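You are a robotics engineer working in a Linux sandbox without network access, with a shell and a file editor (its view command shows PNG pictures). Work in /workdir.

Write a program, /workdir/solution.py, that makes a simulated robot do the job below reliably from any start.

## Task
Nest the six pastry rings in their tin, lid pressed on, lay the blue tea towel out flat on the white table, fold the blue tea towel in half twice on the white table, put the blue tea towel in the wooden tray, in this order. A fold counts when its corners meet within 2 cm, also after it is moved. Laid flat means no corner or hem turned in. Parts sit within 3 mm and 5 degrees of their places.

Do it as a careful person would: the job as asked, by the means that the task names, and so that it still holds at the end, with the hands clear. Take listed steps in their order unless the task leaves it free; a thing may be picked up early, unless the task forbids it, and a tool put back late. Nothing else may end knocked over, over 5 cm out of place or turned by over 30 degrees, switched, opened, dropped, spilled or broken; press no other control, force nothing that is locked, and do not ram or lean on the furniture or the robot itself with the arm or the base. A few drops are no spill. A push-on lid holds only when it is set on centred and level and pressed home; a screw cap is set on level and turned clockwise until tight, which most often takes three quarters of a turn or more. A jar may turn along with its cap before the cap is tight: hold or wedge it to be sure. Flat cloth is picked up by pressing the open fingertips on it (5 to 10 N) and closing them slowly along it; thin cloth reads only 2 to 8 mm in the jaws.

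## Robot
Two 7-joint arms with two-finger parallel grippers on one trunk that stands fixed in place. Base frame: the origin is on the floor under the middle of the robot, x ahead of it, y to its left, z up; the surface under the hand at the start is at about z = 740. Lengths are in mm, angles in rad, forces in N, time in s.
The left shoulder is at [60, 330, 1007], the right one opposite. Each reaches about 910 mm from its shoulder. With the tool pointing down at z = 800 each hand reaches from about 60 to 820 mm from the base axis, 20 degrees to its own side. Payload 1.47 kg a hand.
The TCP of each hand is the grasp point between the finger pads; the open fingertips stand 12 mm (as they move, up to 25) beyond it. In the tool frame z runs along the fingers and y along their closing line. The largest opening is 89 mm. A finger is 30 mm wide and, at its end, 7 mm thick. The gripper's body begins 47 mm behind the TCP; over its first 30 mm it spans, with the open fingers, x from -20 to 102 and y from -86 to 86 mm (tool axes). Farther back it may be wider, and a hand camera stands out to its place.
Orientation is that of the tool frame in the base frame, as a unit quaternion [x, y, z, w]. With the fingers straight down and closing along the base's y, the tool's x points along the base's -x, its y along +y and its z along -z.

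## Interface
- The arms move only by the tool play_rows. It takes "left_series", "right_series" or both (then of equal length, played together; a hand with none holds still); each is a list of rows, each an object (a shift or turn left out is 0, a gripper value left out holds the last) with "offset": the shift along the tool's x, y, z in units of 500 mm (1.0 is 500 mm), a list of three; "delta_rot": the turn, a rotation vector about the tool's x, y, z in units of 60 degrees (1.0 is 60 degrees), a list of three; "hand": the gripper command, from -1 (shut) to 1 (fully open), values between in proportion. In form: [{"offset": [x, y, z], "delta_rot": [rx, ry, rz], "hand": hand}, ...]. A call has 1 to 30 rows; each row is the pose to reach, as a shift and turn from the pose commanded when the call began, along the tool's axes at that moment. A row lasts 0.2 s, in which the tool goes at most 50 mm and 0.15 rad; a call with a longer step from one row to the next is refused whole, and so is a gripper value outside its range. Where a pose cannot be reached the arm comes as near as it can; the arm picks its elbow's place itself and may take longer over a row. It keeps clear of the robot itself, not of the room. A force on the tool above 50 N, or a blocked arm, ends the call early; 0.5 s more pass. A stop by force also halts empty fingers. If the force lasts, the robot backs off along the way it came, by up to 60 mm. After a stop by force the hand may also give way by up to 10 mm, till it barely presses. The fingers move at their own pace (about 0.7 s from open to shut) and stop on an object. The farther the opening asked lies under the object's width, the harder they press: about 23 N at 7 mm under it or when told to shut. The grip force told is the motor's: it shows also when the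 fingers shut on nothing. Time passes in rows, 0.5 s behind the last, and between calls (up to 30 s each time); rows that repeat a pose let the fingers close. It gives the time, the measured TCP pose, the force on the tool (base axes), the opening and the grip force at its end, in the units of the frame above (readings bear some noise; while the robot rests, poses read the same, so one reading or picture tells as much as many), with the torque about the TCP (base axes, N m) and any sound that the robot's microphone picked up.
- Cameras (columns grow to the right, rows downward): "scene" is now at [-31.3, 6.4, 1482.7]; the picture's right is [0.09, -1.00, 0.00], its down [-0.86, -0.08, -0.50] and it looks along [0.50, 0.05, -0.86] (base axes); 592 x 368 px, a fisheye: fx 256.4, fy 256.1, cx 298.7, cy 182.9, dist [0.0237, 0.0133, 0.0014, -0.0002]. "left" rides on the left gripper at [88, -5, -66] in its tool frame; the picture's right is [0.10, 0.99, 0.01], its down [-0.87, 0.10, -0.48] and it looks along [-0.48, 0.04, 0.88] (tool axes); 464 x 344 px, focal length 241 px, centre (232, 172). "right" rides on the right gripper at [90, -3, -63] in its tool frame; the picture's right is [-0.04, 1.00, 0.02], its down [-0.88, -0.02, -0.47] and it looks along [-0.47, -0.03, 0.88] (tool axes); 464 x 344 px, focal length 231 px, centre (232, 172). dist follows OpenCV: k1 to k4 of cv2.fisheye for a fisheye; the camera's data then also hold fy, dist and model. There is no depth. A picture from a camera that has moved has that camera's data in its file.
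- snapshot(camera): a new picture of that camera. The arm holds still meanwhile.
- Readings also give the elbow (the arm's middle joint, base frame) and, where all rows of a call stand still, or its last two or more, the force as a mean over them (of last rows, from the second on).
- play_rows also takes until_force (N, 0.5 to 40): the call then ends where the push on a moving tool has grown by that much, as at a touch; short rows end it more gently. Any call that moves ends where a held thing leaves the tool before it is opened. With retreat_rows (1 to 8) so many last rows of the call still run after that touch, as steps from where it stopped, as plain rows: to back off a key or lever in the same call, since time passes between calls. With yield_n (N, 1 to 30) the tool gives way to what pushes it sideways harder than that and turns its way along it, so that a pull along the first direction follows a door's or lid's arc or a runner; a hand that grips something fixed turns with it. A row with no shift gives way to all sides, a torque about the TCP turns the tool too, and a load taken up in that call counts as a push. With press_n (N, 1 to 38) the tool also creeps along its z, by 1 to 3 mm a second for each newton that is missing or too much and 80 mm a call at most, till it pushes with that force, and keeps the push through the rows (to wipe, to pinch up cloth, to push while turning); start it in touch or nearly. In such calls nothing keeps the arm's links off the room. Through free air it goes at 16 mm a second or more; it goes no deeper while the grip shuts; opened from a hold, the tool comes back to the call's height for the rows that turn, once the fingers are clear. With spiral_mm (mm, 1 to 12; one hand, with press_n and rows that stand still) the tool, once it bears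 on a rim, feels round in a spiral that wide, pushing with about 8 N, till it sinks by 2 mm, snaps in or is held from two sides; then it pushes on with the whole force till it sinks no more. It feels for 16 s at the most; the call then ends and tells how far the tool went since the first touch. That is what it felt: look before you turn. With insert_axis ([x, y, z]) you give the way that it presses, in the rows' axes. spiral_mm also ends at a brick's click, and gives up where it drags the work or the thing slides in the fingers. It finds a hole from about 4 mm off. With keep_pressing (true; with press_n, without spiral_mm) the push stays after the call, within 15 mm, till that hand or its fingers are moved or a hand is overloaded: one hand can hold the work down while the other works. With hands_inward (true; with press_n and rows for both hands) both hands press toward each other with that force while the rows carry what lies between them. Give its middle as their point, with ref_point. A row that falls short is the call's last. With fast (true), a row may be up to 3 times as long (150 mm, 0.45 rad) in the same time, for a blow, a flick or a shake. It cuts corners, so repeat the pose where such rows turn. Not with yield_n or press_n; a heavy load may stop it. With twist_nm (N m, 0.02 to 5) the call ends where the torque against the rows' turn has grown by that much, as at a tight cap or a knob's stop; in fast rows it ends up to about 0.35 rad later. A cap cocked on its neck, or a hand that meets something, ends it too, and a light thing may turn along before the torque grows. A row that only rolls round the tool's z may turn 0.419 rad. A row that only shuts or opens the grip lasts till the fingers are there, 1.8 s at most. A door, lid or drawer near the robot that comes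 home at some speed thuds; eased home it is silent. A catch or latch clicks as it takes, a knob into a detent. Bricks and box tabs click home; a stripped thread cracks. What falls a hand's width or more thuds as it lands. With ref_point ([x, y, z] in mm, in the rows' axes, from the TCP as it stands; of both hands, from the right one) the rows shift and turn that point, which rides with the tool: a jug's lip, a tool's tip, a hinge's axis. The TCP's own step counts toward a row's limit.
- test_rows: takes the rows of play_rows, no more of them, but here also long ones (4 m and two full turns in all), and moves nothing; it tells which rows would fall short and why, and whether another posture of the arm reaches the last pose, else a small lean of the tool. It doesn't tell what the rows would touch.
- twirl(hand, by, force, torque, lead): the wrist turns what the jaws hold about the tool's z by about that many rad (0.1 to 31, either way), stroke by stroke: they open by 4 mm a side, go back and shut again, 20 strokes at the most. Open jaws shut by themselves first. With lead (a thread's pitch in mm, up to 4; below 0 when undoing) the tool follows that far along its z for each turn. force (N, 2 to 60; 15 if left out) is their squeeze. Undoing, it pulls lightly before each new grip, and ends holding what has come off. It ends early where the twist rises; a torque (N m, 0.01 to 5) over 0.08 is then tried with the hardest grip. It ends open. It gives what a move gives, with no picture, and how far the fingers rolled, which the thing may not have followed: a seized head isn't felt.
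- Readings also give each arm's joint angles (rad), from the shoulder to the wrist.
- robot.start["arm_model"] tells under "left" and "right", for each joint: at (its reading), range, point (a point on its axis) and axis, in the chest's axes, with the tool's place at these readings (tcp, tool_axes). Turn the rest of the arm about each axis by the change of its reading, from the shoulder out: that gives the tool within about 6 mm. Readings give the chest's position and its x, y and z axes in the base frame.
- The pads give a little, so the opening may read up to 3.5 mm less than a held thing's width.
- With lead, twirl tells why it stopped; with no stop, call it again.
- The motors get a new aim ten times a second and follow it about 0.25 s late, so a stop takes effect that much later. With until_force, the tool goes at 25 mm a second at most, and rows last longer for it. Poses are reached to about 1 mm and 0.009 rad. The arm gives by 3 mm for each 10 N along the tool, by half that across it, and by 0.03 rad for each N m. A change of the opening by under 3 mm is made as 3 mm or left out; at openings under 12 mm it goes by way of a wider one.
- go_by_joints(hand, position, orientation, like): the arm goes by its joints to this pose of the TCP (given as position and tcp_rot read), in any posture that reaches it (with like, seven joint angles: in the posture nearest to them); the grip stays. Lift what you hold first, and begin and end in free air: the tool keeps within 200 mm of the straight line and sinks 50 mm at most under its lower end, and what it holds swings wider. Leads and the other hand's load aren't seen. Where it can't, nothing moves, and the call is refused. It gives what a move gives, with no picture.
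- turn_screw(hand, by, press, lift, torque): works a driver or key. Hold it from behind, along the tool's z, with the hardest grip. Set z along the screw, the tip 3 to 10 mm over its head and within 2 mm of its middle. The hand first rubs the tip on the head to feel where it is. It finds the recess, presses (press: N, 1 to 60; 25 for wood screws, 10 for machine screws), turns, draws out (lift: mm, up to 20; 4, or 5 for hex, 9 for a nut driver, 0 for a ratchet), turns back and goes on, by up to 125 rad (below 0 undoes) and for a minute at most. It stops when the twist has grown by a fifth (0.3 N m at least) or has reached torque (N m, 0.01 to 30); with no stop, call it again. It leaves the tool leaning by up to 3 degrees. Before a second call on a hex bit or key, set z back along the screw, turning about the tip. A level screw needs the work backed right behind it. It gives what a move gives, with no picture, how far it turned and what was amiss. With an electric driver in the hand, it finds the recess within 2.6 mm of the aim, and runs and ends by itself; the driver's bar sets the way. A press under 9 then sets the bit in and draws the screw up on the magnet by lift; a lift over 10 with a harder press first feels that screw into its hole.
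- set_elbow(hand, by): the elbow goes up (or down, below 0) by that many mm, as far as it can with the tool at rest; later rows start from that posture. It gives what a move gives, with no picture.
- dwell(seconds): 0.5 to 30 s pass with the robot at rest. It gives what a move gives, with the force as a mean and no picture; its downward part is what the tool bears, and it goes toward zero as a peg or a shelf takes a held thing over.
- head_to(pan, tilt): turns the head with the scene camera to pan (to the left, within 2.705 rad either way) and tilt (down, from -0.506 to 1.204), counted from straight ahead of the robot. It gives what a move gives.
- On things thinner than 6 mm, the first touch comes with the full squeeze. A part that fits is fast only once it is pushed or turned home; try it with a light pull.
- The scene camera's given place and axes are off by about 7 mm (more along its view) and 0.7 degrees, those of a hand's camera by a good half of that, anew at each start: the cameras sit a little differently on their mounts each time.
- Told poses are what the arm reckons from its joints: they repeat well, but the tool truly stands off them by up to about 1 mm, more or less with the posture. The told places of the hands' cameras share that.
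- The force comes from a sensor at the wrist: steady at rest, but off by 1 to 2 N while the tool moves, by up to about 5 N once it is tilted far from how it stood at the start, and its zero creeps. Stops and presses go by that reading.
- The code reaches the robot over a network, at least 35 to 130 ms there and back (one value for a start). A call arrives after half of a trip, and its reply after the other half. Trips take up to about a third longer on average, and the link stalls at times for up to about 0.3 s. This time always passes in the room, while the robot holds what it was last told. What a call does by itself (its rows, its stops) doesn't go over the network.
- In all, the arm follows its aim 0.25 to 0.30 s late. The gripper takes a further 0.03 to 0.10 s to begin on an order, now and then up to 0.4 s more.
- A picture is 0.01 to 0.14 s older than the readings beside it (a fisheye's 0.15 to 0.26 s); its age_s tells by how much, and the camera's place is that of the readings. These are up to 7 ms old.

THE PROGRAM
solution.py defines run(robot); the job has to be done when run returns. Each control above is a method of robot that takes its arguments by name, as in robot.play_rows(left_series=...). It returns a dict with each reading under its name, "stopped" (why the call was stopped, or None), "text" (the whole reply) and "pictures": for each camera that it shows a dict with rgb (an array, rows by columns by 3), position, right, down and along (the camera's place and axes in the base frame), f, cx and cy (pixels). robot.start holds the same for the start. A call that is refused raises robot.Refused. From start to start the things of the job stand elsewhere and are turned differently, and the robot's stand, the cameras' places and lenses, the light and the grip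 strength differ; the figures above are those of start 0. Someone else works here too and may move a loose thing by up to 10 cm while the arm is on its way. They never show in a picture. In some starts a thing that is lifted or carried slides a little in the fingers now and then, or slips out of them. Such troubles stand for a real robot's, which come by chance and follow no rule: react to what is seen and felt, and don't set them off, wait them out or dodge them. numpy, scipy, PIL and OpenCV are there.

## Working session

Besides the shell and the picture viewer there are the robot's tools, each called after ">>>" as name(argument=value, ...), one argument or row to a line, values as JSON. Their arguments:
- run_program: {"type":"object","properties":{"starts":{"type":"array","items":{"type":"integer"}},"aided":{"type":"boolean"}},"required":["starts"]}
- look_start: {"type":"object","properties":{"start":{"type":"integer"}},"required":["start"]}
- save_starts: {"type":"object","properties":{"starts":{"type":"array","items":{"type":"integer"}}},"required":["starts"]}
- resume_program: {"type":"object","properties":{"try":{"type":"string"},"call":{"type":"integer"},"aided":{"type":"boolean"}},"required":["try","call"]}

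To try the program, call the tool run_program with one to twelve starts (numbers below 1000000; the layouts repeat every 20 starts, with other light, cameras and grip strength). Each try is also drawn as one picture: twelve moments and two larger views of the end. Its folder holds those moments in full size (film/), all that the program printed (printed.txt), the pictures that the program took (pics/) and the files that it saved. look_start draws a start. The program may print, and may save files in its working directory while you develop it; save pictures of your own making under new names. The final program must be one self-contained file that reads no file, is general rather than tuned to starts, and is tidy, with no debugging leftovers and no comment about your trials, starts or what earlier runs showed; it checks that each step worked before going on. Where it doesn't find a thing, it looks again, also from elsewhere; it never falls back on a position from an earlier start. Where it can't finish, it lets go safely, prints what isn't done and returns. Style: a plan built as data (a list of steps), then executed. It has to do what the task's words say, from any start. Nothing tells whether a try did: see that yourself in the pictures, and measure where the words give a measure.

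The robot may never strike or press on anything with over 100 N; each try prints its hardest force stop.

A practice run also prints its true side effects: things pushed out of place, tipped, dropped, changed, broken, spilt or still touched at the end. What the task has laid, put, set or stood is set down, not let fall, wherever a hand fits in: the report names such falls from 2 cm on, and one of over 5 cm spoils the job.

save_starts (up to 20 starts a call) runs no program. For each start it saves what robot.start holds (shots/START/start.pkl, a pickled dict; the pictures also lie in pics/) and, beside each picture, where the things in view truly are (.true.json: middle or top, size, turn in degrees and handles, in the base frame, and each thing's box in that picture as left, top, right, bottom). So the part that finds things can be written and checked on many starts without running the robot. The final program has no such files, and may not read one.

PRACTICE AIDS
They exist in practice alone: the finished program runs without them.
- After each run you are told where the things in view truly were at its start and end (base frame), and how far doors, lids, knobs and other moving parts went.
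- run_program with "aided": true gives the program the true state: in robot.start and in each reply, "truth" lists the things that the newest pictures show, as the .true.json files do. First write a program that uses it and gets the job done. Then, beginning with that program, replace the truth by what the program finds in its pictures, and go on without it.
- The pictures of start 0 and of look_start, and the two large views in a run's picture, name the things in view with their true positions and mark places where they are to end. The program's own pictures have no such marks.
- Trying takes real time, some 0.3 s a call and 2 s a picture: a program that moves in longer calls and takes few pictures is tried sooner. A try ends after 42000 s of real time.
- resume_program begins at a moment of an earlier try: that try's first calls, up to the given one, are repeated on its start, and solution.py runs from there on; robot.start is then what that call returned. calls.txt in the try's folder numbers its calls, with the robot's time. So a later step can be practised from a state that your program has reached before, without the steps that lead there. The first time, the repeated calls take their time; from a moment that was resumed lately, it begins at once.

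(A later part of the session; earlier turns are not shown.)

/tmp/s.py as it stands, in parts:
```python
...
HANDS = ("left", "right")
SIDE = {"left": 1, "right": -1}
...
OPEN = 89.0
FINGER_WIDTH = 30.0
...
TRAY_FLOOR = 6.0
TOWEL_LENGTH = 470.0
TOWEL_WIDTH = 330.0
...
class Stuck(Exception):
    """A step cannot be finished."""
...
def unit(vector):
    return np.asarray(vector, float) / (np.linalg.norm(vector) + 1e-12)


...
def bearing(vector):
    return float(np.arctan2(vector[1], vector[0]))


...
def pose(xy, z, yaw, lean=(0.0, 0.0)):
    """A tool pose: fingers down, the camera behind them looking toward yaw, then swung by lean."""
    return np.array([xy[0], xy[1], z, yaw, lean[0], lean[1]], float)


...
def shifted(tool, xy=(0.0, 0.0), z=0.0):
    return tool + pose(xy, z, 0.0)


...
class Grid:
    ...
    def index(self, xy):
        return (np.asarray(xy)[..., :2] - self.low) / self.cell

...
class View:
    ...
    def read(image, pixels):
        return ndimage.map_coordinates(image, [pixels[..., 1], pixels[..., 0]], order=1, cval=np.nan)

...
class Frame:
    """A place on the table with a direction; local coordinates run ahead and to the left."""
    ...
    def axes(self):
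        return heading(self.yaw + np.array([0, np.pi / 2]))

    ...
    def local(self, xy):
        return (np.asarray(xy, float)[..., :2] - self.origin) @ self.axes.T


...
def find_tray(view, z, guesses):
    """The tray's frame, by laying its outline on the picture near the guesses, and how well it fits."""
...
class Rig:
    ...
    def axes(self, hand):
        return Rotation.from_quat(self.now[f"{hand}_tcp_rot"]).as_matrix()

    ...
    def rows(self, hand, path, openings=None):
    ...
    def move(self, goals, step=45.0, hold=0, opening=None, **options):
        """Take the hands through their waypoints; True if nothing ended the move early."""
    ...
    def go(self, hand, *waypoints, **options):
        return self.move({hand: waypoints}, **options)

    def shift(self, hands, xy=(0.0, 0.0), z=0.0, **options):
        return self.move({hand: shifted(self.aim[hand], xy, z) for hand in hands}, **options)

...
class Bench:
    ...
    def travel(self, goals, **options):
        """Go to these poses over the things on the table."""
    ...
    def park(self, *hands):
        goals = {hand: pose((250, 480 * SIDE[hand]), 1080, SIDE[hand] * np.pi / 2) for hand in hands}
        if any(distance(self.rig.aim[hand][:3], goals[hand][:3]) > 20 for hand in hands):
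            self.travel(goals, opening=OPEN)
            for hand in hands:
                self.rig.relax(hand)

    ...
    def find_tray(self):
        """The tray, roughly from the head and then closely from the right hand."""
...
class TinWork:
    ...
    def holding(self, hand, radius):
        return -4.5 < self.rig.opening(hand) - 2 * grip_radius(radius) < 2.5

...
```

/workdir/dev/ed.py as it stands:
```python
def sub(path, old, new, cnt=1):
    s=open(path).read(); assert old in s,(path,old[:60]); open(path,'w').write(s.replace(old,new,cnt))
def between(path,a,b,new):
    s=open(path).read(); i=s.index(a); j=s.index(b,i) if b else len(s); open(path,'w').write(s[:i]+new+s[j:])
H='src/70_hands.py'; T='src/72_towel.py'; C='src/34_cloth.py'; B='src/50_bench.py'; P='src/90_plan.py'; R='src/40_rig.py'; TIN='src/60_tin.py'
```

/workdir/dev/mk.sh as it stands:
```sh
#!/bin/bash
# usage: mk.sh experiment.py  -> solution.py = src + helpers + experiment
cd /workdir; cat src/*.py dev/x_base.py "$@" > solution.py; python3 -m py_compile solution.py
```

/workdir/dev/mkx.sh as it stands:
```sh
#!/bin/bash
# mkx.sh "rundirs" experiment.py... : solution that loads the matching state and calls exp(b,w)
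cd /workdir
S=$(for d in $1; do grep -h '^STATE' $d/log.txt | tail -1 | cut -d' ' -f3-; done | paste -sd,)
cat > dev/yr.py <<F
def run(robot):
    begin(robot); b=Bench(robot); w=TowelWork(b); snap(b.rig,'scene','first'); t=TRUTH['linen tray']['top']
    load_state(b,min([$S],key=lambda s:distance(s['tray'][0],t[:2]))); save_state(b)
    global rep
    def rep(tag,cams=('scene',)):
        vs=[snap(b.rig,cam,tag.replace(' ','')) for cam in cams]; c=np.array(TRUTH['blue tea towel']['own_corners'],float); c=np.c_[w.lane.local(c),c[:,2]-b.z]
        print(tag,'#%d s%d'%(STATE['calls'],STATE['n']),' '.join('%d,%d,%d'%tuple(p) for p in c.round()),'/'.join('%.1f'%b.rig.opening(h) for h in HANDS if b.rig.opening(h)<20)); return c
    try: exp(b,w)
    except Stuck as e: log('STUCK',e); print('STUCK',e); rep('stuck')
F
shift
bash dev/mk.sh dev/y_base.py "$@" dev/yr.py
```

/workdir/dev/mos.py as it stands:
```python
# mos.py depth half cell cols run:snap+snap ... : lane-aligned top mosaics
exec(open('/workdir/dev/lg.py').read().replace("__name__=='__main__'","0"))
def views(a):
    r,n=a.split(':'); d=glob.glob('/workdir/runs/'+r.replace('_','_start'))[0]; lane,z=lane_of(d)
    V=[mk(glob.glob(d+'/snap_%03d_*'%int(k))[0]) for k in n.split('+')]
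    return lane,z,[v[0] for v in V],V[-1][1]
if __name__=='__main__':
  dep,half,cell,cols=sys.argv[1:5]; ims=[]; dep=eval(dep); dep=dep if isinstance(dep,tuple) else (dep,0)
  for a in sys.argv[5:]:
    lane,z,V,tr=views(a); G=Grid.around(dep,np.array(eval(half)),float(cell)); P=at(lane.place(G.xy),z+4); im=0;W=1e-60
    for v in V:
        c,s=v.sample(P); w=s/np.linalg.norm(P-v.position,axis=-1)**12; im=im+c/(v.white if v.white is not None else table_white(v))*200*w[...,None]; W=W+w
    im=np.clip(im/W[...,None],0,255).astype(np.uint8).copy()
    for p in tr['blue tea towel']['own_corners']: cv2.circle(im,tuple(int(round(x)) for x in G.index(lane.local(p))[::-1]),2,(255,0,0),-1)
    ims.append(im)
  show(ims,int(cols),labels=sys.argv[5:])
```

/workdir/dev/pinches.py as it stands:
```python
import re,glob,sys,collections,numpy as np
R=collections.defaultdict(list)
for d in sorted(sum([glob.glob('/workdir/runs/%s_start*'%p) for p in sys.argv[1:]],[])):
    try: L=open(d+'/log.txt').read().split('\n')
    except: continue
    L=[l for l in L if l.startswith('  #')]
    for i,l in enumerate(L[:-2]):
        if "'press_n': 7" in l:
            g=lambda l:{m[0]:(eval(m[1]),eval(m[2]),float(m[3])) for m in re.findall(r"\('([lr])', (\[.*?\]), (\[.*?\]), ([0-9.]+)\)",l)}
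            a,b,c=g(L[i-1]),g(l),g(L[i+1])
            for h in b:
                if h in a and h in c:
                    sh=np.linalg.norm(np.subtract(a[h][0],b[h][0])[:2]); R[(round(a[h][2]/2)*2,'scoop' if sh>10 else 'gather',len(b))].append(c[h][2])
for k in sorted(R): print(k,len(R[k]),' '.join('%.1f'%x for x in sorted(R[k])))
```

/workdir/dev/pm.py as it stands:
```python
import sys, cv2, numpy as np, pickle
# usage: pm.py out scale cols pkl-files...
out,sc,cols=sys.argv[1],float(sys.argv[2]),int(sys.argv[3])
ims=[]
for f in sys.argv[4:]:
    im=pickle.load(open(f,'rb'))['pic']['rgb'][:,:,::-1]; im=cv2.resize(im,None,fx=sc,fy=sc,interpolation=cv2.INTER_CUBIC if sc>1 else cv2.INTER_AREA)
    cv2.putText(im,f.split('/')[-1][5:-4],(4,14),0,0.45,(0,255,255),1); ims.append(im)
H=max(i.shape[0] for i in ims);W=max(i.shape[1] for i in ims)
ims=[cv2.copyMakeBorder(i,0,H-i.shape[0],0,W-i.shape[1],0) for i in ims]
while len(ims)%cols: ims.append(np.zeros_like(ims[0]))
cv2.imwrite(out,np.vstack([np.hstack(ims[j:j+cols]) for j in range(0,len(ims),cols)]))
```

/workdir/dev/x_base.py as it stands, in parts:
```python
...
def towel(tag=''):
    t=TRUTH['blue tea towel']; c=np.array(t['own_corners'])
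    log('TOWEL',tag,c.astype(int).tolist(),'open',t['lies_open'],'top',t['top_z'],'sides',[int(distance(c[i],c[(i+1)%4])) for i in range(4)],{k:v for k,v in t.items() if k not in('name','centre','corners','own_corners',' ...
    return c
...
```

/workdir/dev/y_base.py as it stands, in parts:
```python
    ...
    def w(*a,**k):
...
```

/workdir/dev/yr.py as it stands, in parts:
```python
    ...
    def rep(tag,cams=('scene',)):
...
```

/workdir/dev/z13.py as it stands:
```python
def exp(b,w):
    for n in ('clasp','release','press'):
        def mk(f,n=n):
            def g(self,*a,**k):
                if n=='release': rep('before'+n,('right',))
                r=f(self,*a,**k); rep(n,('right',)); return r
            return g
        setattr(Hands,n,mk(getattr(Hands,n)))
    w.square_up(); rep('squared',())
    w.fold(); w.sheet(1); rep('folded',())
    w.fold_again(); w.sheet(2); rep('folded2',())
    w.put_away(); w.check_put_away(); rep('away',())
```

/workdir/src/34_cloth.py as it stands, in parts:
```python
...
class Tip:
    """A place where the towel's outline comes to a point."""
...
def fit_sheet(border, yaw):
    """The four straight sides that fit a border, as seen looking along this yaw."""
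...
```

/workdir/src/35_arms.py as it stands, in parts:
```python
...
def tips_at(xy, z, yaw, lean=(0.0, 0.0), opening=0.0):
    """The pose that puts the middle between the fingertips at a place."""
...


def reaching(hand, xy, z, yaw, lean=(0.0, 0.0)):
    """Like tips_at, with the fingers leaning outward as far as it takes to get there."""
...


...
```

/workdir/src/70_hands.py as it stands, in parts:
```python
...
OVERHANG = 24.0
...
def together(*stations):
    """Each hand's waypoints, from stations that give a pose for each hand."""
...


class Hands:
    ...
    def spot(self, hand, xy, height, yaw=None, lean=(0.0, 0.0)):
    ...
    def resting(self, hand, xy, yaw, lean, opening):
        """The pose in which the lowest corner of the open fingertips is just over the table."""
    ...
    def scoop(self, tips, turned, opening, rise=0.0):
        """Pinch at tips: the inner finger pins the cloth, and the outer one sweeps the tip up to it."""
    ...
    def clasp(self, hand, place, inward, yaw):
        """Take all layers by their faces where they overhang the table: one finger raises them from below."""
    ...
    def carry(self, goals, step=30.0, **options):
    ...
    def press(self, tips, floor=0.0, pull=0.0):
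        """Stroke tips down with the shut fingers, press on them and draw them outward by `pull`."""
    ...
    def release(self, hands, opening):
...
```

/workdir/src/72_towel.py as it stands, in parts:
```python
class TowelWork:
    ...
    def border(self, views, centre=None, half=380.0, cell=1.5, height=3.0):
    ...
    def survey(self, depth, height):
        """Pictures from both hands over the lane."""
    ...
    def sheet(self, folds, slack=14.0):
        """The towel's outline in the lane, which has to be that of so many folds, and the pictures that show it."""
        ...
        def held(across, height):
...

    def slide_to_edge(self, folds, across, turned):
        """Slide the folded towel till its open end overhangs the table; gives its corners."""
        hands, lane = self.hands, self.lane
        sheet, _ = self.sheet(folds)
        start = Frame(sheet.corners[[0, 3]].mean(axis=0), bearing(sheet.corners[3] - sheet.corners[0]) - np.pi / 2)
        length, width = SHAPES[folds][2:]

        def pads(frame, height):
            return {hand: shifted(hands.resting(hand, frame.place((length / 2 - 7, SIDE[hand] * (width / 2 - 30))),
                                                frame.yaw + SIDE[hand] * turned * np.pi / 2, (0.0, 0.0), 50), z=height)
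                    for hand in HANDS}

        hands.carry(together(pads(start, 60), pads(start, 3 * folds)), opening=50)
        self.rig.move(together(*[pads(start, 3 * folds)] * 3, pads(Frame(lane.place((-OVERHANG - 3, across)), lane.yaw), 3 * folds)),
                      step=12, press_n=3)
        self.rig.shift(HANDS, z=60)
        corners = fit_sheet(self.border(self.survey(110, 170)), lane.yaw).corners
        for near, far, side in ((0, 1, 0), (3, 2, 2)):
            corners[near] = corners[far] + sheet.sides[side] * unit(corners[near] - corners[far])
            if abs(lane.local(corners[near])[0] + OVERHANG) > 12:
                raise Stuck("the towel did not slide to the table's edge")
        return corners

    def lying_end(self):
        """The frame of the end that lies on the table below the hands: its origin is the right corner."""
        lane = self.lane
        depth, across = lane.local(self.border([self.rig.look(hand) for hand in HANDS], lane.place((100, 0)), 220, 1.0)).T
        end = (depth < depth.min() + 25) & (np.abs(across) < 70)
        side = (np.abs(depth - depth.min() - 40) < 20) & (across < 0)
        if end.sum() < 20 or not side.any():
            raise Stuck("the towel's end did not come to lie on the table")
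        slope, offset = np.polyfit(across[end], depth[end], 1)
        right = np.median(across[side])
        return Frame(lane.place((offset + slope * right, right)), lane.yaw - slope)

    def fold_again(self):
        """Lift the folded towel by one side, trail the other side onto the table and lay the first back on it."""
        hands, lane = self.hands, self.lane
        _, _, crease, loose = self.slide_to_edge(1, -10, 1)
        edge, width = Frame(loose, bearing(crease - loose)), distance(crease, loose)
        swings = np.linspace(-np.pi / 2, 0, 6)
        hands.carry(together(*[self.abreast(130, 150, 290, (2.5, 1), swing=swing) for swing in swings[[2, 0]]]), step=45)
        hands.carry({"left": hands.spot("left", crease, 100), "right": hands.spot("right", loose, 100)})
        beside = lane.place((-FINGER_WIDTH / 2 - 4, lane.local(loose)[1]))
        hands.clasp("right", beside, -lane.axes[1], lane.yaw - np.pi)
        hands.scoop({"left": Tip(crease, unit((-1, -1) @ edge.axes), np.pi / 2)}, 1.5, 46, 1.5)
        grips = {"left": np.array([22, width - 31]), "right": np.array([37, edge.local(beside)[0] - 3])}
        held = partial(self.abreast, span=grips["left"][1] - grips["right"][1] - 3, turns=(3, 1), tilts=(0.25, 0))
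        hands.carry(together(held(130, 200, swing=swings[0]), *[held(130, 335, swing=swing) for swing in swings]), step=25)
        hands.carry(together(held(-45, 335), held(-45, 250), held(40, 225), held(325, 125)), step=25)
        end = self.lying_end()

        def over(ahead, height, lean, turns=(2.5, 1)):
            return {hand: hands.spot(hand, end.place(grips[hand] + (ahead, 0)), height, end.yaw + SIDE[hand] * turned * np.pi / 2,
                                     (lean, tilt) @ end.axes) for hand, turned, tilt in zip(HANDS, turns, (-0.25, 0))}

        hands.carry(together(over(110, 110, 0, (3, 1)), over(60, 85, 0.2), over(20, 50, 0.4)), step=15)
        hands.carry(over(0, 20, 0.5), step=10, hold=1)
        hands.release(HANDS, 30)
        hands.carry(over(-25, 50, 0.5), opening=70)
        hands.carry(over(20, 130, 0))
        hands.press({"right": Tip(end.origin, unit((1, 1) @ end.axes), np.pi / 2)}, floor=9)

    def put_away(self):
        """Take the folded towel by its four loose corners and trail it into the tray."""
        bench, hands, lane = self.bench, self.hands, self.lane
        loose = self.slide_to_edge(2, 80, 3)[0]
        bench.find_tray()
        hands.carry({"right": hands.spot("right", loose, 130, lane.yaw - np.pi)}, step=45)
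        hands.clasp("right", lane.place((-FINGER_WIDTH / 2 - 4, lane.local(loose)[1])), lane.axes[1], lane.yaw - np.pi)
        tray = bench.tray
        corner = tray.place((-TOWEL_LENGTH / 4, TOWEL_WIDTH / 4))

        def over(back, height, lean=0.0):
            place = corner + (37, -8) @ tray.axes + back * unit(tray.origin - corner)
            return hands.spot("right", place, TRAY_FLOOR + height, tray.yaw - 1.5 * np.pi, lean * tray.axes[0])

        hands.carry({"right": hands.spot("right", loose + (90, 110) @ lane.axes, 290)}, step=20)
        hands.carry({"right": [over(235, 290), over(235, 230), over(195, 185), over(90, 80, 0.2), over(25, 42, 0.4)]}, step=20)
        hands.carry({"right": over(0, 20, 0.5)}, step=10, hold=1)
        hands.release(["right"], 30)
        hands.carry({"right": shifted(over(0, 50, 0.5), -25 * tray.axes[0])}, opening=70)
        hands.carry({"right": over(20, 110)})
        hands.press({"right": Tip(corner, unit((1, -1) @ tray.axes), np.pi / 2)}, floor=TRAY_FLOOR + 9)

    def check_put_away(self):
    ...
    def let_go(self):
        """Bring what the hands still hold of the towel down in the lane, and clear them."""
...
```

```bash
cd /workdir && grep -v "^<" runs/058_start8/log.txt | tail -22 | cut -c1-330; grep fit_sheet runs/058_start8/log.txt | cut -c30-130
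```

```text
  #69 snap 25 right
  #70 play 2  t=637 real 0.9    ('l', [382.5, 48.4, 908.0], [-0.2, 0.2, -0.2], 88.5) ('r', [384.7, -217.9, 907.2], [0.1, 0.9, 0.3], 88.5)
  #71 snap 26 left
  #72 snap 27 right
  #73 play 27  t=643 real 5.4    ('l', [388.7, 12.6, 767.4], [0.5, -0.4, -0.2], 49.8) ('r', [384.7, -161.6, 766.7], [0.4, 0.7, 0.0], 49.8)
  #74 play 15 {'press_n': 3} t=647 real 20.5    ('l', [271.1, 80.9, 761.0], [1.3, -0.2, 3.9], 49.8) ('r', [270.7, -92.6, 762.5], [1.0, 0.2, 3.2], 49.8)
  #75 play 2  t=648 real 5.3    ('l', [269.4, 82.0, 819.8], [0.0, -0.1, -0.5], 49.8) ('r', [270.5, -93.2, 821.7], [0.0, 0.7, 0.1], 49.8)
  #76 play 26  t=654 real 4.3    ('l', [331.3, 49.1, 925.8], [-0.3, -0.1, 0.0], 88.5) ('r', [334.8, -218.7, 925.7], [0.1, 0.6, 0.4], 88.5)
  #77 snap 28 left
  #78 snap 29 right
  #79 play 13  t=657 real 2.6    ('l', [248.6, 480.8, 1079.4], [0.1, -0.1, -0.2], 88.5) ('r', [251.8, -481.0, 1078.5], [-0.2, 0.6, 0.5], 88.5)
  #80 go_b 0 {'hand': 'left', 'position': [248.6, 480.8, 1079.4]} t=660 real 1.8    ('l', [249.1, 480.7, 1079.7], [-0.4, -0.1, -0.4], 88.5)
  #81 go_b 0 {'hand': 'right', 'position': [251.9, -480.9, 1078.4]} t=662 real 1.4    ('r', [251.5, -480.6, 1077.7], [0.1, 0.8, 0.2], 88.9)
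  #82 snap 30 scene
  #83 play 7  t=665 real 2.1    ('r', [426.6, -399.6, 1019.1], [0.3, 0.8, 0.1], 88.5)
  #84 snap 31 right
  #85 play 13  t=669 real 3.0    ('r', [193.8, -124.8, 891.3], [0.3, 0.6, 0.2], 88.5)
  #86 play 7  t=672 real 2.1  REACH lbow: [53.0, -548.0, 1209.9]
right hand out of reach, approached as far as the arm can: row 4 (row 4: the arm would meet the robot's body; short by 17.0 mm and 0.105 rad)
right joints allow a turn about the tool's z of: [1.745, -4  ('r', [201.6, -110.0, 832.7], [0.0, 0.7, 0.5], 88.5)
STUCK an arm did not get to its place
  #87 snap 32 scene
.01) -> Sheet([[269, -240], [731, -241], [733, 77], [262, 92]] sides[461, 318, 470, 333] flaw13.2) TO
.01) -> Sheet([[267, -239], [734, -244], [736, 82], [266, 92]] sides[466, 326, 470, 332] flaw9.4) TOW
.01) -> Sheet([[269, -241], [735, -243], [736, 82], [265, 92]] sides[465, 325, 470, 333] flaw9.5) TOW
.01) -> Sheet([[316, -253], [547, -248], [545, 83], [311, 86]] sides[230, 331, 233, 339] flaw10.3) TO
.01) -> Sheet([[317, -252], [547, -248], [545, 83], [311, 86]] sides[230, 332, 234, 339] flaw10.3) TO
.01) -> Sheet([[225, -266], [429, -265], [430, 68], [222, 72]] sides[204, 334, 208, 339] flaw12.7) TO
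.01) -> Sheet([[308, -189], [481, -192], [480, 44], [312, 42]] sides[172, 237, 167, 231] flaw9.4) TOW
.01) -> Sheet([[309, -189], [481, -192], [480, 44], [313, 42]] sides[171, 237, 167, 231] flaw7.5) TOW
.01) -> Sheet([[223, -125], [366, -126], [371, 109], [222, 108]] sides[142, 236, 149, 234] flaw4.9) T
```

```bash
cd /workdir && python3 - <<'E'
exec(open('dev/ed.py').read())
between(T,'    def slide_to_edge','    def lying_end','''    def slide_to_edge(self, corners, across, pads, opening):
        """Slide the folded towel till the side from its last corner to its first overhangs the table; gives its corners.

        pads: for each hand, how far to the left of the towel's middle it presses, and its yaw against the towel.
        """
        hands, lane = self.hands, self.lane
        lengths = np.linalg.norm(corners[[1, 2]] - corners[[0, 3]], axis=1)
        start = Frame(corners.mean(axis=0), bearing([-1, 1, 1, -1] @ corners))
        goal = Frame(lane.place((lengths.mean() / 2 - OVERHANG - 3, across)), lane.yaw)

        def pressing(frame, height=5.0):
            return {hand: shifted(hands.resting(hand, frame.place((0, left)), frame.yaw + yaw, (0.0, 0.0), opening), z=height)
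                    for hand, (left, yaw) in pads.items()}

        hands.carry(together(pressing(start, 60), pressing(start)), opening=opening)
        self.rig.move(together(*map(pressing, (start, start, start, Frame(start.origin, goal.yaw), goal))), step=12, press_n=3)
        self.rig.shift(pads, z=60)
        corners = fit_sheet(self.border(self.survey(110, 170)), lane.yaw).corners
        for near, far, length in zip((0, 3), (1, 2), lengths):
            corners[near] = corners[far] + length * unit(corners[near] - corners[far])
        if abs(lane.local(corners[3])[0] + OVERHANG) > 12:
            raise Stuck("the towel did not slide to the table's edge")
        return corners

    def clasp_overhang(self, corner):
        """Take the overhanging left corner in the right hand; gives the place on the towel's side where it is held."""
        lane = self.lane
        place = lane.place((-FINGER_WIDTH / 2 - 4, lane.local(corner)[1]))
        self.hands.clasp("right", place, -lane.axes[1], lane.yaw - np.pi)
        return place

''')
sub(T,'''        _, _, crease, loose = self.slide_to_edge(1, -10, 1)
''','''        pads = {hand: (135 * SIDE[hand], SIDE[hand] * np.pi / 2) for hand in HANDS}
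        _, _, crease, loose = self.slide_to_edge(self.sheet(1)[0].corners, -10, pads, 50)
''')
sub(T,'''        beside = lane.place((-FINGER_WIDTH / 2 - 4, lane.local(loose)[1]))
        hands.clasp("right", beside, -lane.axes[1], lane.yaw - np.pi)
''','''        beside = self.clasp_overhang(loose)
''')
between(T,'        loose = self.slide_to_edge(2','        hands.press({"right": Tip(corner','''        corners = np.roll(self.sheet(2)[0].corners, -1, axis=0)
        bench.park("left")
        corners = self.slide_to_edge(corners, 50, {"right": (0, -np.pi)}, 80)
        bench.find_tray()
        hands.carry({"right": hands.spot("right", corners.mean(axis=0), 130, lane.yaw - np.pi)}, step=45)
        self.clasp_overhang(corners[3])
        tray = bench.tray
        corner = tray.place((-TOWEL_LENGTH / 4, TOWEL_WIDTH / 4))

        def over(back, height, lean=0.0):
            place = corner + (8, -37) @ tray.axes + back * unit(tray.origin - corner)
            return hands.spot("right", place, TRAY_FLOOR + height, tray.yaw - np.pi, -lean * tray.axes[1])

        hands.carry({"right": hands.spot("right", corners.mean(axis=0), 290)}, step=20)
        hands.carry({"right": [over(235, 290), over(235, 230), over(195, 185), over(90, 80, 0.2), over(25, 42, 0.4)]}, step=20)
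        hands.carry({"right": over(0, 20, 0.5)}, step=10, hold=1)
        hands.release(["right"], 30)
        hands.carry({"right": shifted(over(0, 50, 0.5), 25 * tray.axes[1])}, opening=70)
        hands.carry({"right": over(20, 110)})
''')
s=open('dev/z13.py').read()
open('dev/z14.py','w').write(s[:s.index('    w.square_up')]+'''    try: w.put_away(); w.check_put_away(); rep('away',())
    except Stuck as e: print(e); rep('stuck'); w.let_go()
    rig=b.rig; b.park('left')
    for y in (-80,-20,40,100,160):
        rig.go('right',pose((260,y),900,-np.pi)); o=[]
        for x in (160,175,190,205):
            r=rig.robot.test_rows(right_series=rig.rows('right',[tips_at((x,y-24),750+h,-np.pi,(0,-0.5),OPEN) for h in (75,0)])); o.append('ok' if 'short' not in r['text'] else r['text'][:60])
        print(y,o)
    print(r['text'][:300])
''')
E
bash dev/mkx.sh runs/051_start8 dev/z14.py; sed -n '335,339p' runs/058_start8/calls.txt | cut -c1-100; tail -2 runs/058_start8/calls.txt | cut -c1-100
```

```text
335 635.4 s play_rows
336 635.5 s snapshot
337 635.6 s snapshot
338 636.8 s play_rows
339 636.9 s snapshot
354 671.8 s play_rows
355 671.9 s snapshot
```

>>> resume_program(
  try="058_start8",
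  call=337,
  aided=true,
)

```text
start 8: the program ran to its end; ended at 720 s after 65 calls; force stops 0; side effects: none; picture: runs/059_start8/film.png
truly, at the start (base frame, mm): smallest pastry ring middle [474.0, 29.0, 749.0], turned -151.0 degrees; very small pastry ring middle [306.0, 112.0, 749.0], turned 53.0 degrees; small pastry ring middle [300.0, -129.0, 749.0], turned 176.0 degrees; medium pastry ring middle [362.0, 27.0, 749.0], turned 71.0 degrees; large pastry ring middle [490.0, -241.0, 749.0], turned -107.0 degrees; largest pastry ring middle [308.0, -233.0, 749.0], turned 128.0 degrees; tin lid middle [352.0, 178.0, 748.0], turned 179.0 degrees; blue tea towel middle [499.0, -67.0, 759.0], its own corners [[614.0, 8.0, 740.0], [578.0, -75.0, 742.0], [382.0, -146.0, 735.0], [582.0, -14.0, 783.0]], 16% lying open; white table top [566.0, 264.0, 734.0], turned -90.0 degrees; linen tray top [441.0, -435.0, 740.0], turned -87.0 degrees; ring tin middle [479.0, 169.0, 753.0], turned -139.0 degrees; green t-shirt middle [456.0, 444.0, 763.0], its own corners (two of the hem, then the upper outer ends) [[508.0, 386.0, 736.0], [419.0, 423.0, 736.0], [519.0, 503.0, 736.0], [503.0, 461.0, 771.0]], the middle of its top edge [492.0, 469.0, 764.0], 22% lying open; wooden tray middle [441.0, -435.0, 749.0], turned -87.0 degrees
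truly, at the end (base frame, mm): tin lid middle [481.0, 170.0, 779.0], turned 179.0 degrees; blue tea towel middle [434.0, -424.0, 749.0], its own corners [[324.0, -348.0, 752.0], [320.0, -355.0, 746.0], [326.0, -338.0, 741.0], [322.0, -351.0, 751.0]], 24% lying open; linen tray top [439.0, -430.0, 740.0], turned -88.0 degrees; ring tin middle [481.0, 170.0, 753.0], turned -139.0 degrees; green t-shirt middle [456.0, 444.0, 763.0], its own corners (two of the hem, then the upper outer ends) [[508.0, 386.0, 736.0], [419.0, 423.0, 736.0], [519.0, 503.0, 736.0], [503.0, 461.0, 771.0]], the middle of its top edge [492.0, 469.0, 764.0], 22% lying open
clasp #23 s8 -26,113,38 -27,109,25 -19,118,40 -26,112,33 4.6
beforerelease #28 s9 99,-284,57 99,-288,44 106,-280,59 99,-286,51 4.6
release #30 s10 110,-282,53 104,-287,38 114,-273,51 107,-284,47 
press #36 s11 99,-260,17 95,-267,11 101,-250,6 97,-263,16 0.0
the towel does not lie folded in the tray
stuck #39 s13 99,-260,17 95,-267,11 101,-250,6 97,-263,16 
-80 ['right hand would fall short: row 2 (row 2: the arm would mee', 'right hand would fall short: row 2 (row 2: the arm would mee', 'ok', 'ok']
-20 ['right hand would fall short: row 2 (row 2: the arm would mee', 'right hand would fall short: row 2 (row 2: the arm would mee', 'ok', 'ok']
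40 ['right hand would fall short: row 2 (row 2: the arm would mee', 'right hand would fall short: row 2 (row 2: the arm would mee', 'ok', 'ok']
100 ['right hand would fall short: row 2 (row 2: the arm would mee', 'right hand would fall short: row 2 (row 2: the arm would mee', 'ok', 'ok']
160 ['right hand would fall short: row 1, 2 (row 1: the arm would ', 'right hand would fall short: row 1, 2 (row 1: the arm would ', 'right hand would fall short: row 2 (row 2: the arm would mee', 'ok']
every row is in reach
```

```bash
cd /workdir && grep -v "snap" runs/059_start8/log.txt | sed -n '14,42p' | cut -c1-200; cd runs/059_start8; python3 ../../dev/pm.py ../../view/a.png 0.9 3 snap_005* snap_008* snap_009* snap_010* snap_011* snap_012*
```

```text
  #14 go_b 0 {'hand': 'right', 'position': [247.8, -481.0, 1078.9]} t=661 real 1.8    ('r', [247.4, -481.3, 1078.2], [0.2, 0.8, 0.2], 88.5)
  #16 play 7  t=663 real 1.9    ('r', [426.5, -398.3, 1019.9], [0.3, 0.8, -0.1], 88.5)
< find_tray (.) -> None (734.64, Frame([222.0, 0.0] 0.5), Frame([443.4, -428.5] 3.3), ())
  #18 play 13  t=667 real 2.9    ('r', [314.0, -35.1, 892.2], [0.2, 0.7, 0.0], 88.5)
  #19 play 11  t=670 real 2.5    ('r', [203.7, 25.4, 774.0], [0.4, 1.2, 0.5], 88.5)
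  #20 play 7 {'until_force': 5} t=672 real 1.7    ('r', [203.5, 25.8, 740.1], [0.4, 1.1, 0.4], 88.5)
  #21 play 11  t=674 real 11.1    ('r', [203.2, -24.5, 773.0], [0.3, 1.5, 0.3], 88.9)
  #22 play 8  t=677 real 15.8    ('r', [203.5, 21.1, 764.2], [0.5, 0.6, 3.8], 4.6)
< clasp (., right, [202.6, 43.1], [0.0, -1.0], -3.13) -> None (88.50, 4.60)
  #24 play 16  t=681 real 26.0    ('r', [312.1, -38.2, 1049.0], [0.0, 0.8, -0.1], 4.6)
  #25 play 23  t=686 real 37.9    ('r', [497.2, -444.4, 1051.3], [0.1, 1.0, -0.4], 4.6)
  #26 play 23  t=692 real 35.3    ('r', [353.2, -391.2, 805.3], [0.4, 0.6, 0.0], 4.6)
  #27 play 5  t=693 real 10.5    ('r', [332.0, -375.3, 782.5], [0.5, 0.9, 0.2], 4.6)
  #29 play 1  t=695 real 5.6    ('r', [332.0, -375.5, 782.5], [0.4, 0.9, 0.5], 30.4)
  #31 play 2  t=696 real 5.6    ('r', [329.7, -352.9, 812.5], [0.2, 0.8, 0.4], 70.3)
  #32 play 4  t=698 real 1.8    ('r', [348.4, -400.9, 875.3], [0.2, 0.3, 0.1], 70.3)
  #33 play 11  t=700 real 4.6    ('r', [333.0, -363.7, 777.1], [0.3, 0.9, 0.4], 0.0)
  #34 play 10 {'press_n': 6} t=703 real 11.5    ('r', [334.0, -364.1, 769.7], [-0.7, 0.9, 5.7], 0.0)
  #35 play 3  t=704 real 4.9    ('r', [332.1, -363.4, 835.8], [0.6, 0.7, 0.3], 0.0)
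< press (., {right:Tip([321.4, -352.8] to-42 a1.57)}) -> None (88.50, 0.00)
< put_away (.) -> None TOWEL [[324, -348, 752], [320, -355, 746], [326, -338, 741], [322, -351, 751]] open 0.24
  #37 play 8  t=707 real 1.9    ('r', [424.4, -469.4, 976.8], [0.8, 0.9, 0.1], 88.5)
< fit_sheet (array(367, 2), 0.06) -> Sheet([[314, -499], [571, -517], [562, -389], [323, -380]] sides[257, 128, 238, 119] flaw18.8) TOWEL [[324, -348, 752], [320, -355, 746], [326, -338, 741], [322, -
  #40 play 7  t=710 real 2.4    ('l', [250.5, 480.8, 1079.9], [-0.1, 0.3, 0.0], 88.5) ('r', [249.7, -480.6, 1078.9], [0.2, 1.1, 0.2], 88.5)
  #41 play 13  t=713 real 2.8    ('r', [261.2, -79.3, 900.9], [0.2, 0.6, 0.2], 88.5)
  #42 play 2  t=715 real 1.2    ('r', [262.0, -19.0, 902.1], [0.3, 0.6, -0.1], 88.5)
  #43 play 2  t=716 real 0.9    ('r', [259.9, 39.8, 900.0], [0.2, 0.7, 0.5], 88.5)
  #44 play 2  t=718 real 1.0    ('r', [260.6, 100.1, 900.3], [0.2, 0.8, 0.2], 88.5)
  #45 play 2  t=719 real 1.0    ('r', [260.5, 160.1, 900.9], [0.3, 0.6, 0.4], 88.5)
```

View /workdir/view/a.png

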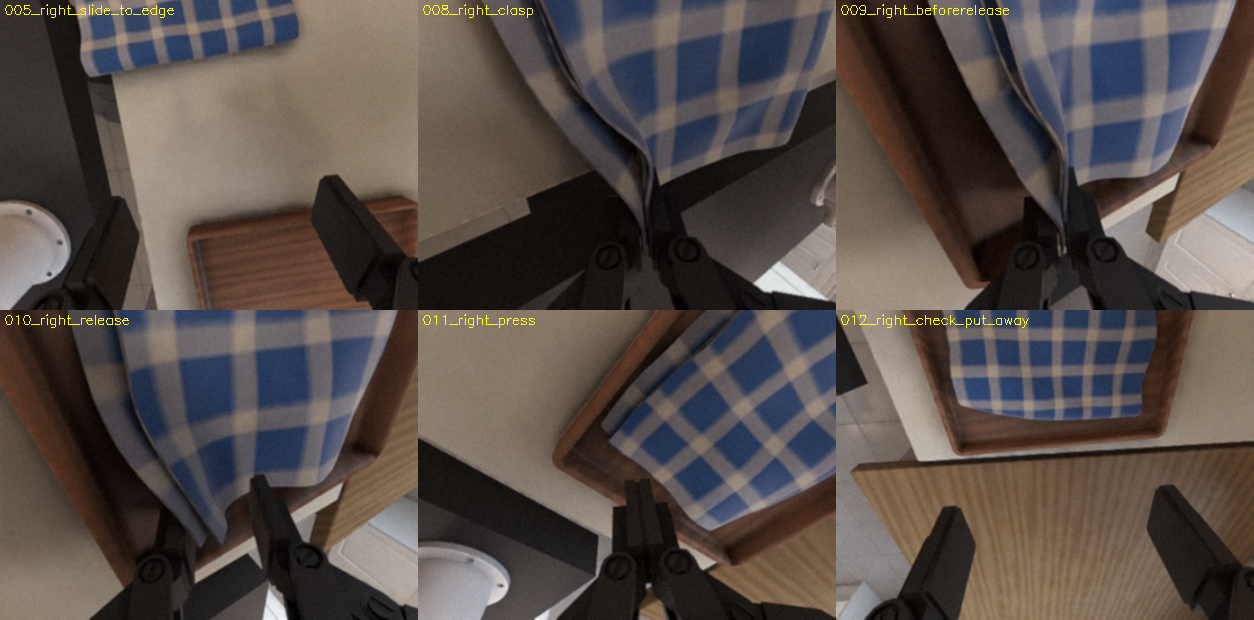

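```bash
cd /workdir && ls runs/059_start8/film | tail -4; python3 dev/mos.py "(215,-340)" 180 0.7 3 059_8:11 059_8:12 059_8:13
```

```text
08_696s.png
09_696s.png
10_707s.png
11_720s.png
```

View /workdir/view/a.png

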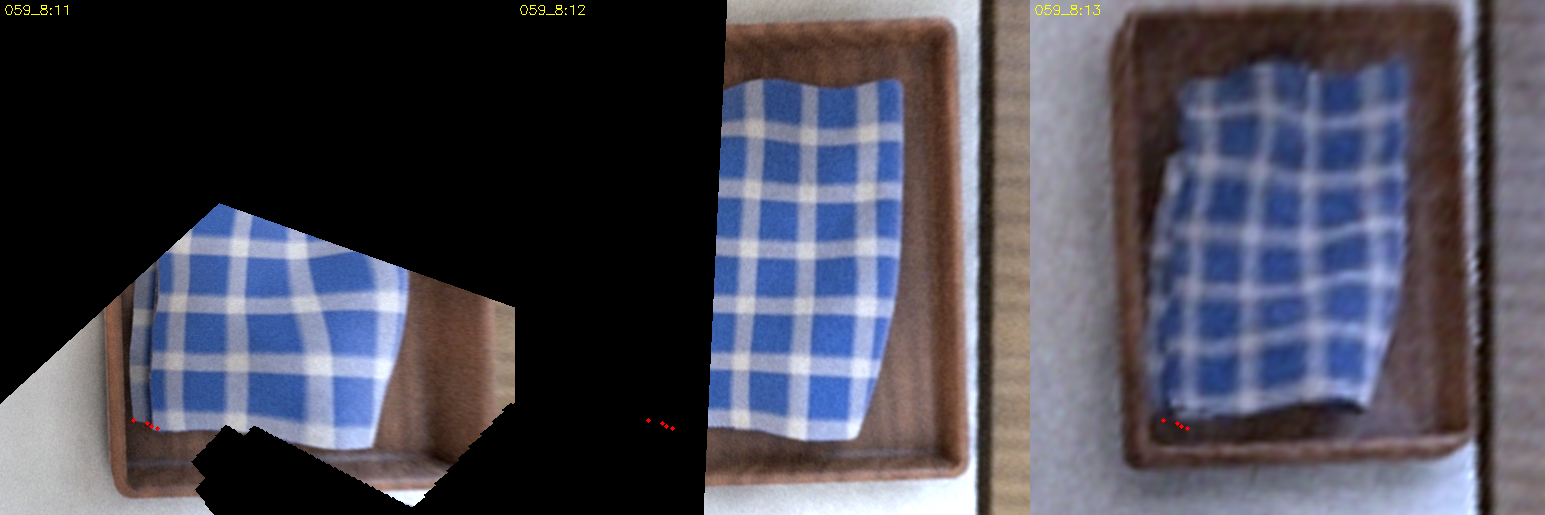

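```bash
cd /workdir && cat > dev/z15.py <<'E'
def exp(b,w):
    rig,hands,lane,tray=b.rig,w.hands,w.lane,b.tray; hands.holding.add('right')
    corner = tray.place((-TOWEL_LENGTH / 4, TOWEL_WIDTH / 4))
    def over(x,y,height,lean=0.0,yaw=0):
        return hands.spot("right", corner + (8+x, -37+y) @ tray.axes, TRAY_FLOOR + height, tray.yaw - np.pi+yaw, -lean * tray.axes[1])
    hands.carry({"right": hands.spot("right", lane.place((90,50)), 290)}, step=20); rep('up')
    hands.carry({"right": over(192,-135,290)},step=25)
    hands.carry({'left':hands.spot('left',lane.place((230,-130)),110,1.5*np.pi,(0,-0.9))},step=45)
    rep('over',('scene','left'))
    for p in ((192,-135,230),(160,-112,185),(115,-80,130,.1),(74,-52,80,.2)):
        hands.carry({"right": over(*p)},step=20); rep('trail',('scene','left'))
E
bash dev/mkx.sh runs/051_start8 dev/z15.py
```

```text
(no output)
```

>>> resume_program(
  try="059_start8",
  call=360,
  aided=true,
)

```text
start 8: the program ran to its end; ended at 699 s after 19 calls; force stops 0; side effects: blue towel is still touched; picture: runs/060_start8/film.png
truly, at the start (base frame, mm): smallest pastry ring middle [474.0, 29.0, 749.0], turned -151.0 degrees; very small pastry ring middle [306.0, 112.0, 749.0], turned 53.0 degrees; small pastry ring middle [300.0, -129.0, 749.0], turned 176.0 degrees; medium pastry ring middle [362.0, 27.0, 749.0], turned 71.0 degrees; large pastry ring middle [490.0, -241.0, 749.0], turned -107.0 degrees; largest pastry ring middle [308.0, -233.0, 749.0], turned 128.0 degrees; tin lid middle [352.0, 178.0, 748.0], turned 179.0 degrees; blue tea towel middle [499.0, -67.0, 759.0], its own corners [[614.0, 8.0, 740.0], [578.0, -75.0, 742.0], [382.0, -146.0, 735.0], [582.0, -14.0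, 783.0]], 16% lying open; white table top [566.0, 264.0, 734.0], turned -90.0 degrees; linen tray top [441.0, -435.0, 740.0], turned -87.0 degrees; ring tin middle [479.0, 169.0, 753.0], turned -139.0 degrees; green t-shirt middle [456.0, 444.0, 763.0], its own corners (two of the hem, then the upper outer ends) [[508.0, 386.0, 736.0], [419.0, 423.0, 736.0], [519.0, 503.0, 736.0], [503.0, 461.0, 771.0]], the middle of its top edge [492.0, 469.0, 764.0], 22% lying open; wooden tray middle [441.0, -435.0, 749.0], turned -87.0 degrees
truly, at the end (base frame, mm): blue tea towel middle [491.0, -458.0, 772.0], its own corners [[401.0, -427.0, 853.0], [400.0, -427.0, 840.0], [408.0, -423.0, 857.0], [400.0, -427.0, 848.0]], 18% lying open; linen tray top [441.0, -435.0, 740.0], turned -87.0 degrees; wooden tray middle [441.0, -435.0, 749.0], turned -87.0 degrees
up #3 s2 83,48,322 82,51,309 91,51,327 83,49,316 4.6
over #7 s4 299,-426,328 298,-423,315 306,-423,333 298,-425,322 4.6
trail #10 s6 299,-426,268 298,-423,255 306,-423,272 299,-425,262 4.6
trail #13 s8 266,-405,223 265,-402,211 273,-402,228 265,-404,218 4.6
trail #16 s10 219,-371,168 218,-370,156 226,-368,173 218,-371,163 4.6
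trail #19 s12 175,-343,118 174,-343,105 182,-339,122 174,-343,112 4.6
```

```bash
cd /workdir/runs/060_start8; python3 ../../dev/pm.py ../../view/a.png 0.9 3 snap_002* snap*left*
```

```text
(no output)
```

View /workdir/view/a.png

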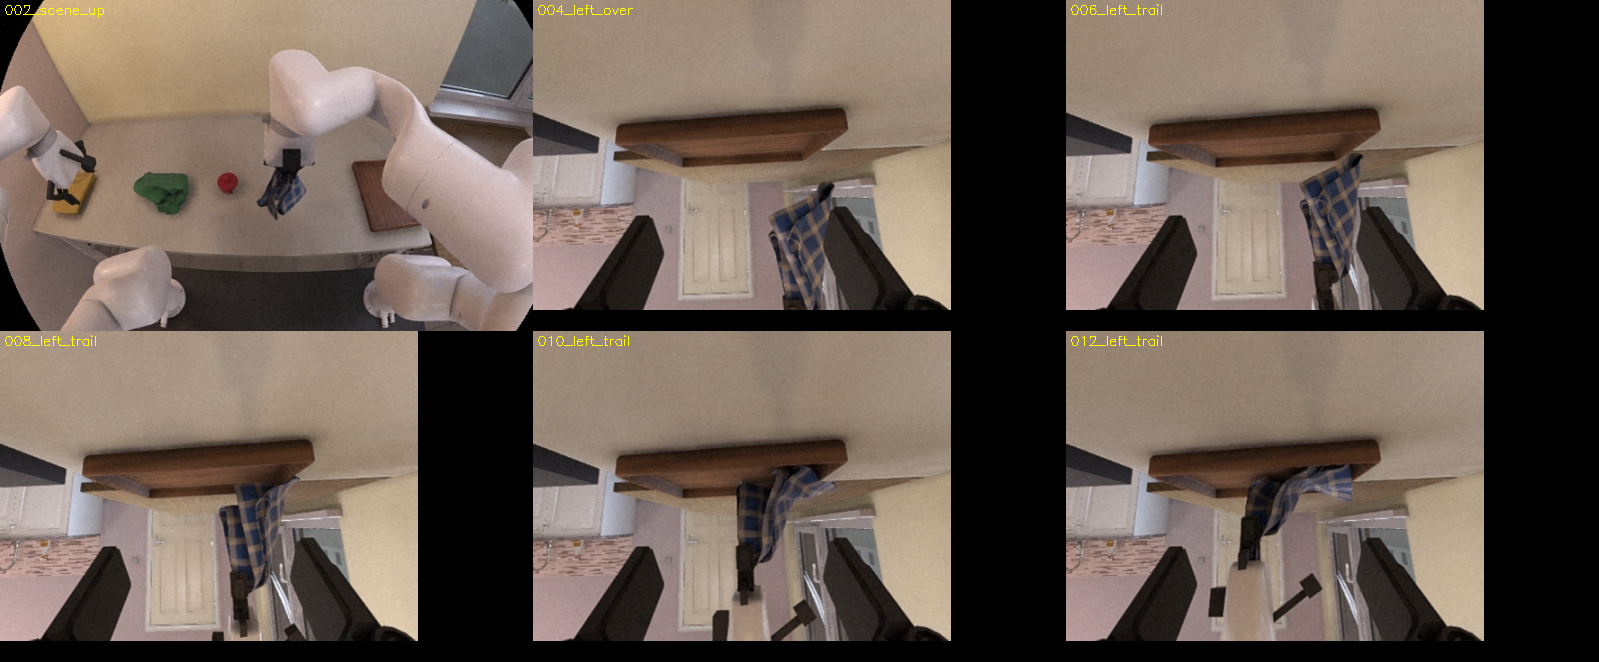

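```bash
cd /workdir && for r in 037 038 039 040 041 042 043 044 045 047 048 049 050; do echo "-- $r"; python3 dev/pinches.py $r; done; cat dev/z2.py dev/z3.py | cut -c1-220 | head -50
```

```text
-- 037
-- 038
-- 039
-- 040
-- 041
-- 042
(50, 'scoop', 2) 2 2.0 3.3
-- 043
(76, 'scoop', 2) 2 4.3 6.9
-- 044
(44, 'scoop', 1) 1 12.5
-- 045
(76, 'scoop', 2) 2 5.6 13.2
-- 047
(80, 'scoop', 1) 1 6.3
-- 048
(46, 'scoop', 1) 1 3.3
(70, 'scoop', 1) 1 11.9
-- 049
(46, 'scoop', 1) 1 2.6
-- 050
(46, 'scoop', 1) 1 2.6
(80, 'scoop', 1) 1 5.0
_g=Hands.gather
def gather(self,grips,opening,press=7.0,floor=0.0):
    _g(self,grips,OPENING,PRESS,floor); snap(self.rig,'scene','lifted'); snap(self.rig,'left','lifted'); towel('lifted'); print([self.rig.opening(h) for h in HANDS])
Hands.gather=gather
def gaps(c): return [int(distance(c[i],c[j])) for i in range(4) for j in range(i)]
def exp(b,w):
    w.fold(1); snap(b.rig,'scene','folded'); c=towel('folded call %d'%STATE['calls']); print(gaps(c),w.lane.local(c).astype(int).tolist())
    print(w.sheet(2))
def gaps(c): return [int(distance(c[i],c[j])) for i in range(4) for j in range(i)]
def exp(b,w):
    rig,hands,lane=b.rig,w.hands,w.lane
    def rep(tag,cam='left'):
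        snap(rig,cam,tag); c=towel(tag+' call %d'%STATE['calls']); print(tag,max(gaps(c)),np.c_[lane.local(c),c[:,2]-b.z].round().astype(int).tolist())
    sh=fit_sheet(w.survey(160,150),lane.yaw); c=sh.corners
    b.park('right')
    ahead=unit(c[1]-c[0]); left=np.array([-ahead[1],ahead[0]])
    yaw=bearing(ahead)+np.pi/2
    w.look_down('left',c[3],60,yaw); rep('before')
    for L in (160,153,146):
        nominal=c[1]+left*229-ahead*L
        p=nominal-left*12-ahead*FINGER_THICKNESS
        P=lambda back,h: shifted(hands.resting('left',p-back*ahead,yaw,(0,0),0),z=h)
        rig.move({'left':[P(30,40),P(30,-3.5)]},step=20,opening=0)
        rig.move({'left':[P(0,-3.5),P(8,0),P(8,50)]},step=8)
        w.look_down('left',c[3],60,yaw); rep('pushed%d'%L)
```

```bash
cd /workdir && cat > dev/z16.py <<'E'
def exp(b,w):
    rig,hands,lane,tray=b.rig,w.hands,w.lane,b.tray
    c=w.sheet(2)[0].corners; b.park('left')
    tip=Tip(c[2:].mean(0),unit([1,1,-1,-1]@c),np.pi)
    hands.scoop({'right':tip},2,60,4.0); rep('scooped',('right',))
    def over(x,height,lean=0.0):
        return hands.spot("right", tray.place((x,0)), TRAY_FLOOR + height, tray.yaw - 1.5*np.pi, lean * tray.axes[0])
    hands.carry({"right": hands.spot("right", c.mean(0), 275)}, step=20); rep('up')
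    hands.carry({"right": over(-190,270)},step=25)
    hands.carry({'left':hands.spot('left',lane.place((260,-60)),130,0.35*np.pi,(-0.45,-0.9))},step=45)
    rep('over',('scene','left'))
    for p in ((-190,225),(-110,200),(-20,130),(60,60,0.2),(95,18,0.4)):
        hands.carry({"right": over(*p)},step=20); rep('trail',('left',))
    hands.release(['right'],30); rep('open',('right',))
    rig.shift(['right'],z=35,opening=60); rep('up',('right','left'))
    hands.press({'right':Tip(tray.place((110,0)),-tray.axes[0],np.pi)},floor=TRAY_FLOOR+9)
    b.park('left')
    b.travel({"right": reaching("right", tray.place((0, -40)), b.z + 230, tray.yaw - np.pi / 2)},opening=OPEN); rep('end',('right',))
E
bash dev/mkx.sh runs/051_start8 dev/z16.py
```

```text
(no output)
```

>>> resume_program(
  try="058_start8",
  call=337,
  aided=true,
)

```text
start 8: the program ran to its end; ended at 691 s after 37 calls; force stops 0; side effects: none; picture: runs/061_start8/film.png
truly, at the start (base frame, mm): smallest pastry ring middle [474.0, 29.0, 749.0], turned -151.0 degrees; very small pastry ring middle [306.0, 112.0, 749.0], turned 53.0 degrees; small pastry ring middle [300.0, -129.0, 749.0], turned 176.0 degrees; medium pastry ring middle [362.0, 27.0, 749.0], turned 71.0 degrees; large pastry ring middle [490.0, -241.0, 749.0], turned -107.0 degrees; largest pastry ring middle [308.0, -233.0, 749.0], turned 128.0 degrees; tin lid middle [352.0, 178.0, 748.0], turned 179.0 degrees; blue tea towel middle [499.0, -67.0, 759.0], its own corners [[614.0, 8.0, 740.0], [578.0, -75.0, 742.0], [382.0, -146.0, 735.0], [582.0, -14.0, 783.0]], 16% lying open; white table top [566.0, 264.0, 734.0], turned -90.0 degrees; linen tray top [441.0, -435.0, 740.0], turned -87.0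 degrees; ring tin middle [479.0, 169.0, 753.0], turned -139.0 degrees; green t-shirt middle [456.0, 444.0, 763.0], its own corners (two of the hem, then the upper outer ends) [[508.0, 386.0, 736.0], [419.0, 423.0, 736.0], [519.0, 503.0, 736.0], [503.0, 461.0, 771.0]], the middle of its top edge [492.0, 469.0, 764.0], 22% lying open; wooden tray middle [441.0, -435.0, 749.0], turned -87.0 degrees
truly, at the end (base frame, mm): tin lid middle [481.0, 170.0, 779.0], turned 179.0 degrees; blue tea towel middle [473.0, -416.0, 747.0], its own corners [[369.0, -334.0, 755.0], [351.0, -360.0, 748.0], [358.0, -337.0, 741.0], [362.0, -351.0, 753.0]], 26% lying open; white table top [566.0, 264.0, 734.0], turned -90.0 degrees; linen tray top [441.0, -435.0, 740.0], turned -87.0 degrees; wooden tray middle [441.0, -435.0, 749.0], turned -87.0 degrees; green t-shirt middle [456.0, 444.0, 763.0], its own corners (two of the hem, then the upper outer ends) [[508.0, 386.0, 736.0], [419.0, 423.0, 736.0], [519.0, 503.0, 736.0], [503.0, 461.0, 771.0]], the middle of its top edge [492.0, 469.0, 764.0], 22% lying open
scooped #10 s4 93,-108,13 96,-109,5 84,-104,1 97,-108,11 6.8
up #12 s5 85,-24,100 109,15,70 90,10,81 109,-15,87 6.5
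over #16 s7 -7,-263,98 36,-282,69 29,-263,80 5,-284,85 6.5
trail #18 s8 -6,-263,53 36,-283,24 29,-263,34 5,-284,40 6.5
trail #20 s9 50,-254,37 52,-282,8 56,-260,17 45,-275,28 6.5
trail #22 s10 115,-250,33 92,-270,14 102,-251,21 104,-263,20 6.5
trail #24 s11 124,-250,27 103,-274,14 111,-250,10 115,-266,20 6.5
trail #26 s12 144,-250,20 125,-275,13 133,-252,6 137,-266,18 6.1
open #28 s13 144,-250,20 125,-275,13 133,-252,6 137,-266,18 
up #31 s15 144,-250,20 125,-275,13 133,-252,6 137,-266,18 
end #37 s16 144,-250,20 126,-275,13 133,-252,6 137,-266,18
```

```bash
cd /workdir/runs/061_start8; python3 ../../dev/pm.py ../../view/a.png 0.8 4 $(ls snap* | tail -n +4 | grep -v scene)
```

```text
(no output)
```

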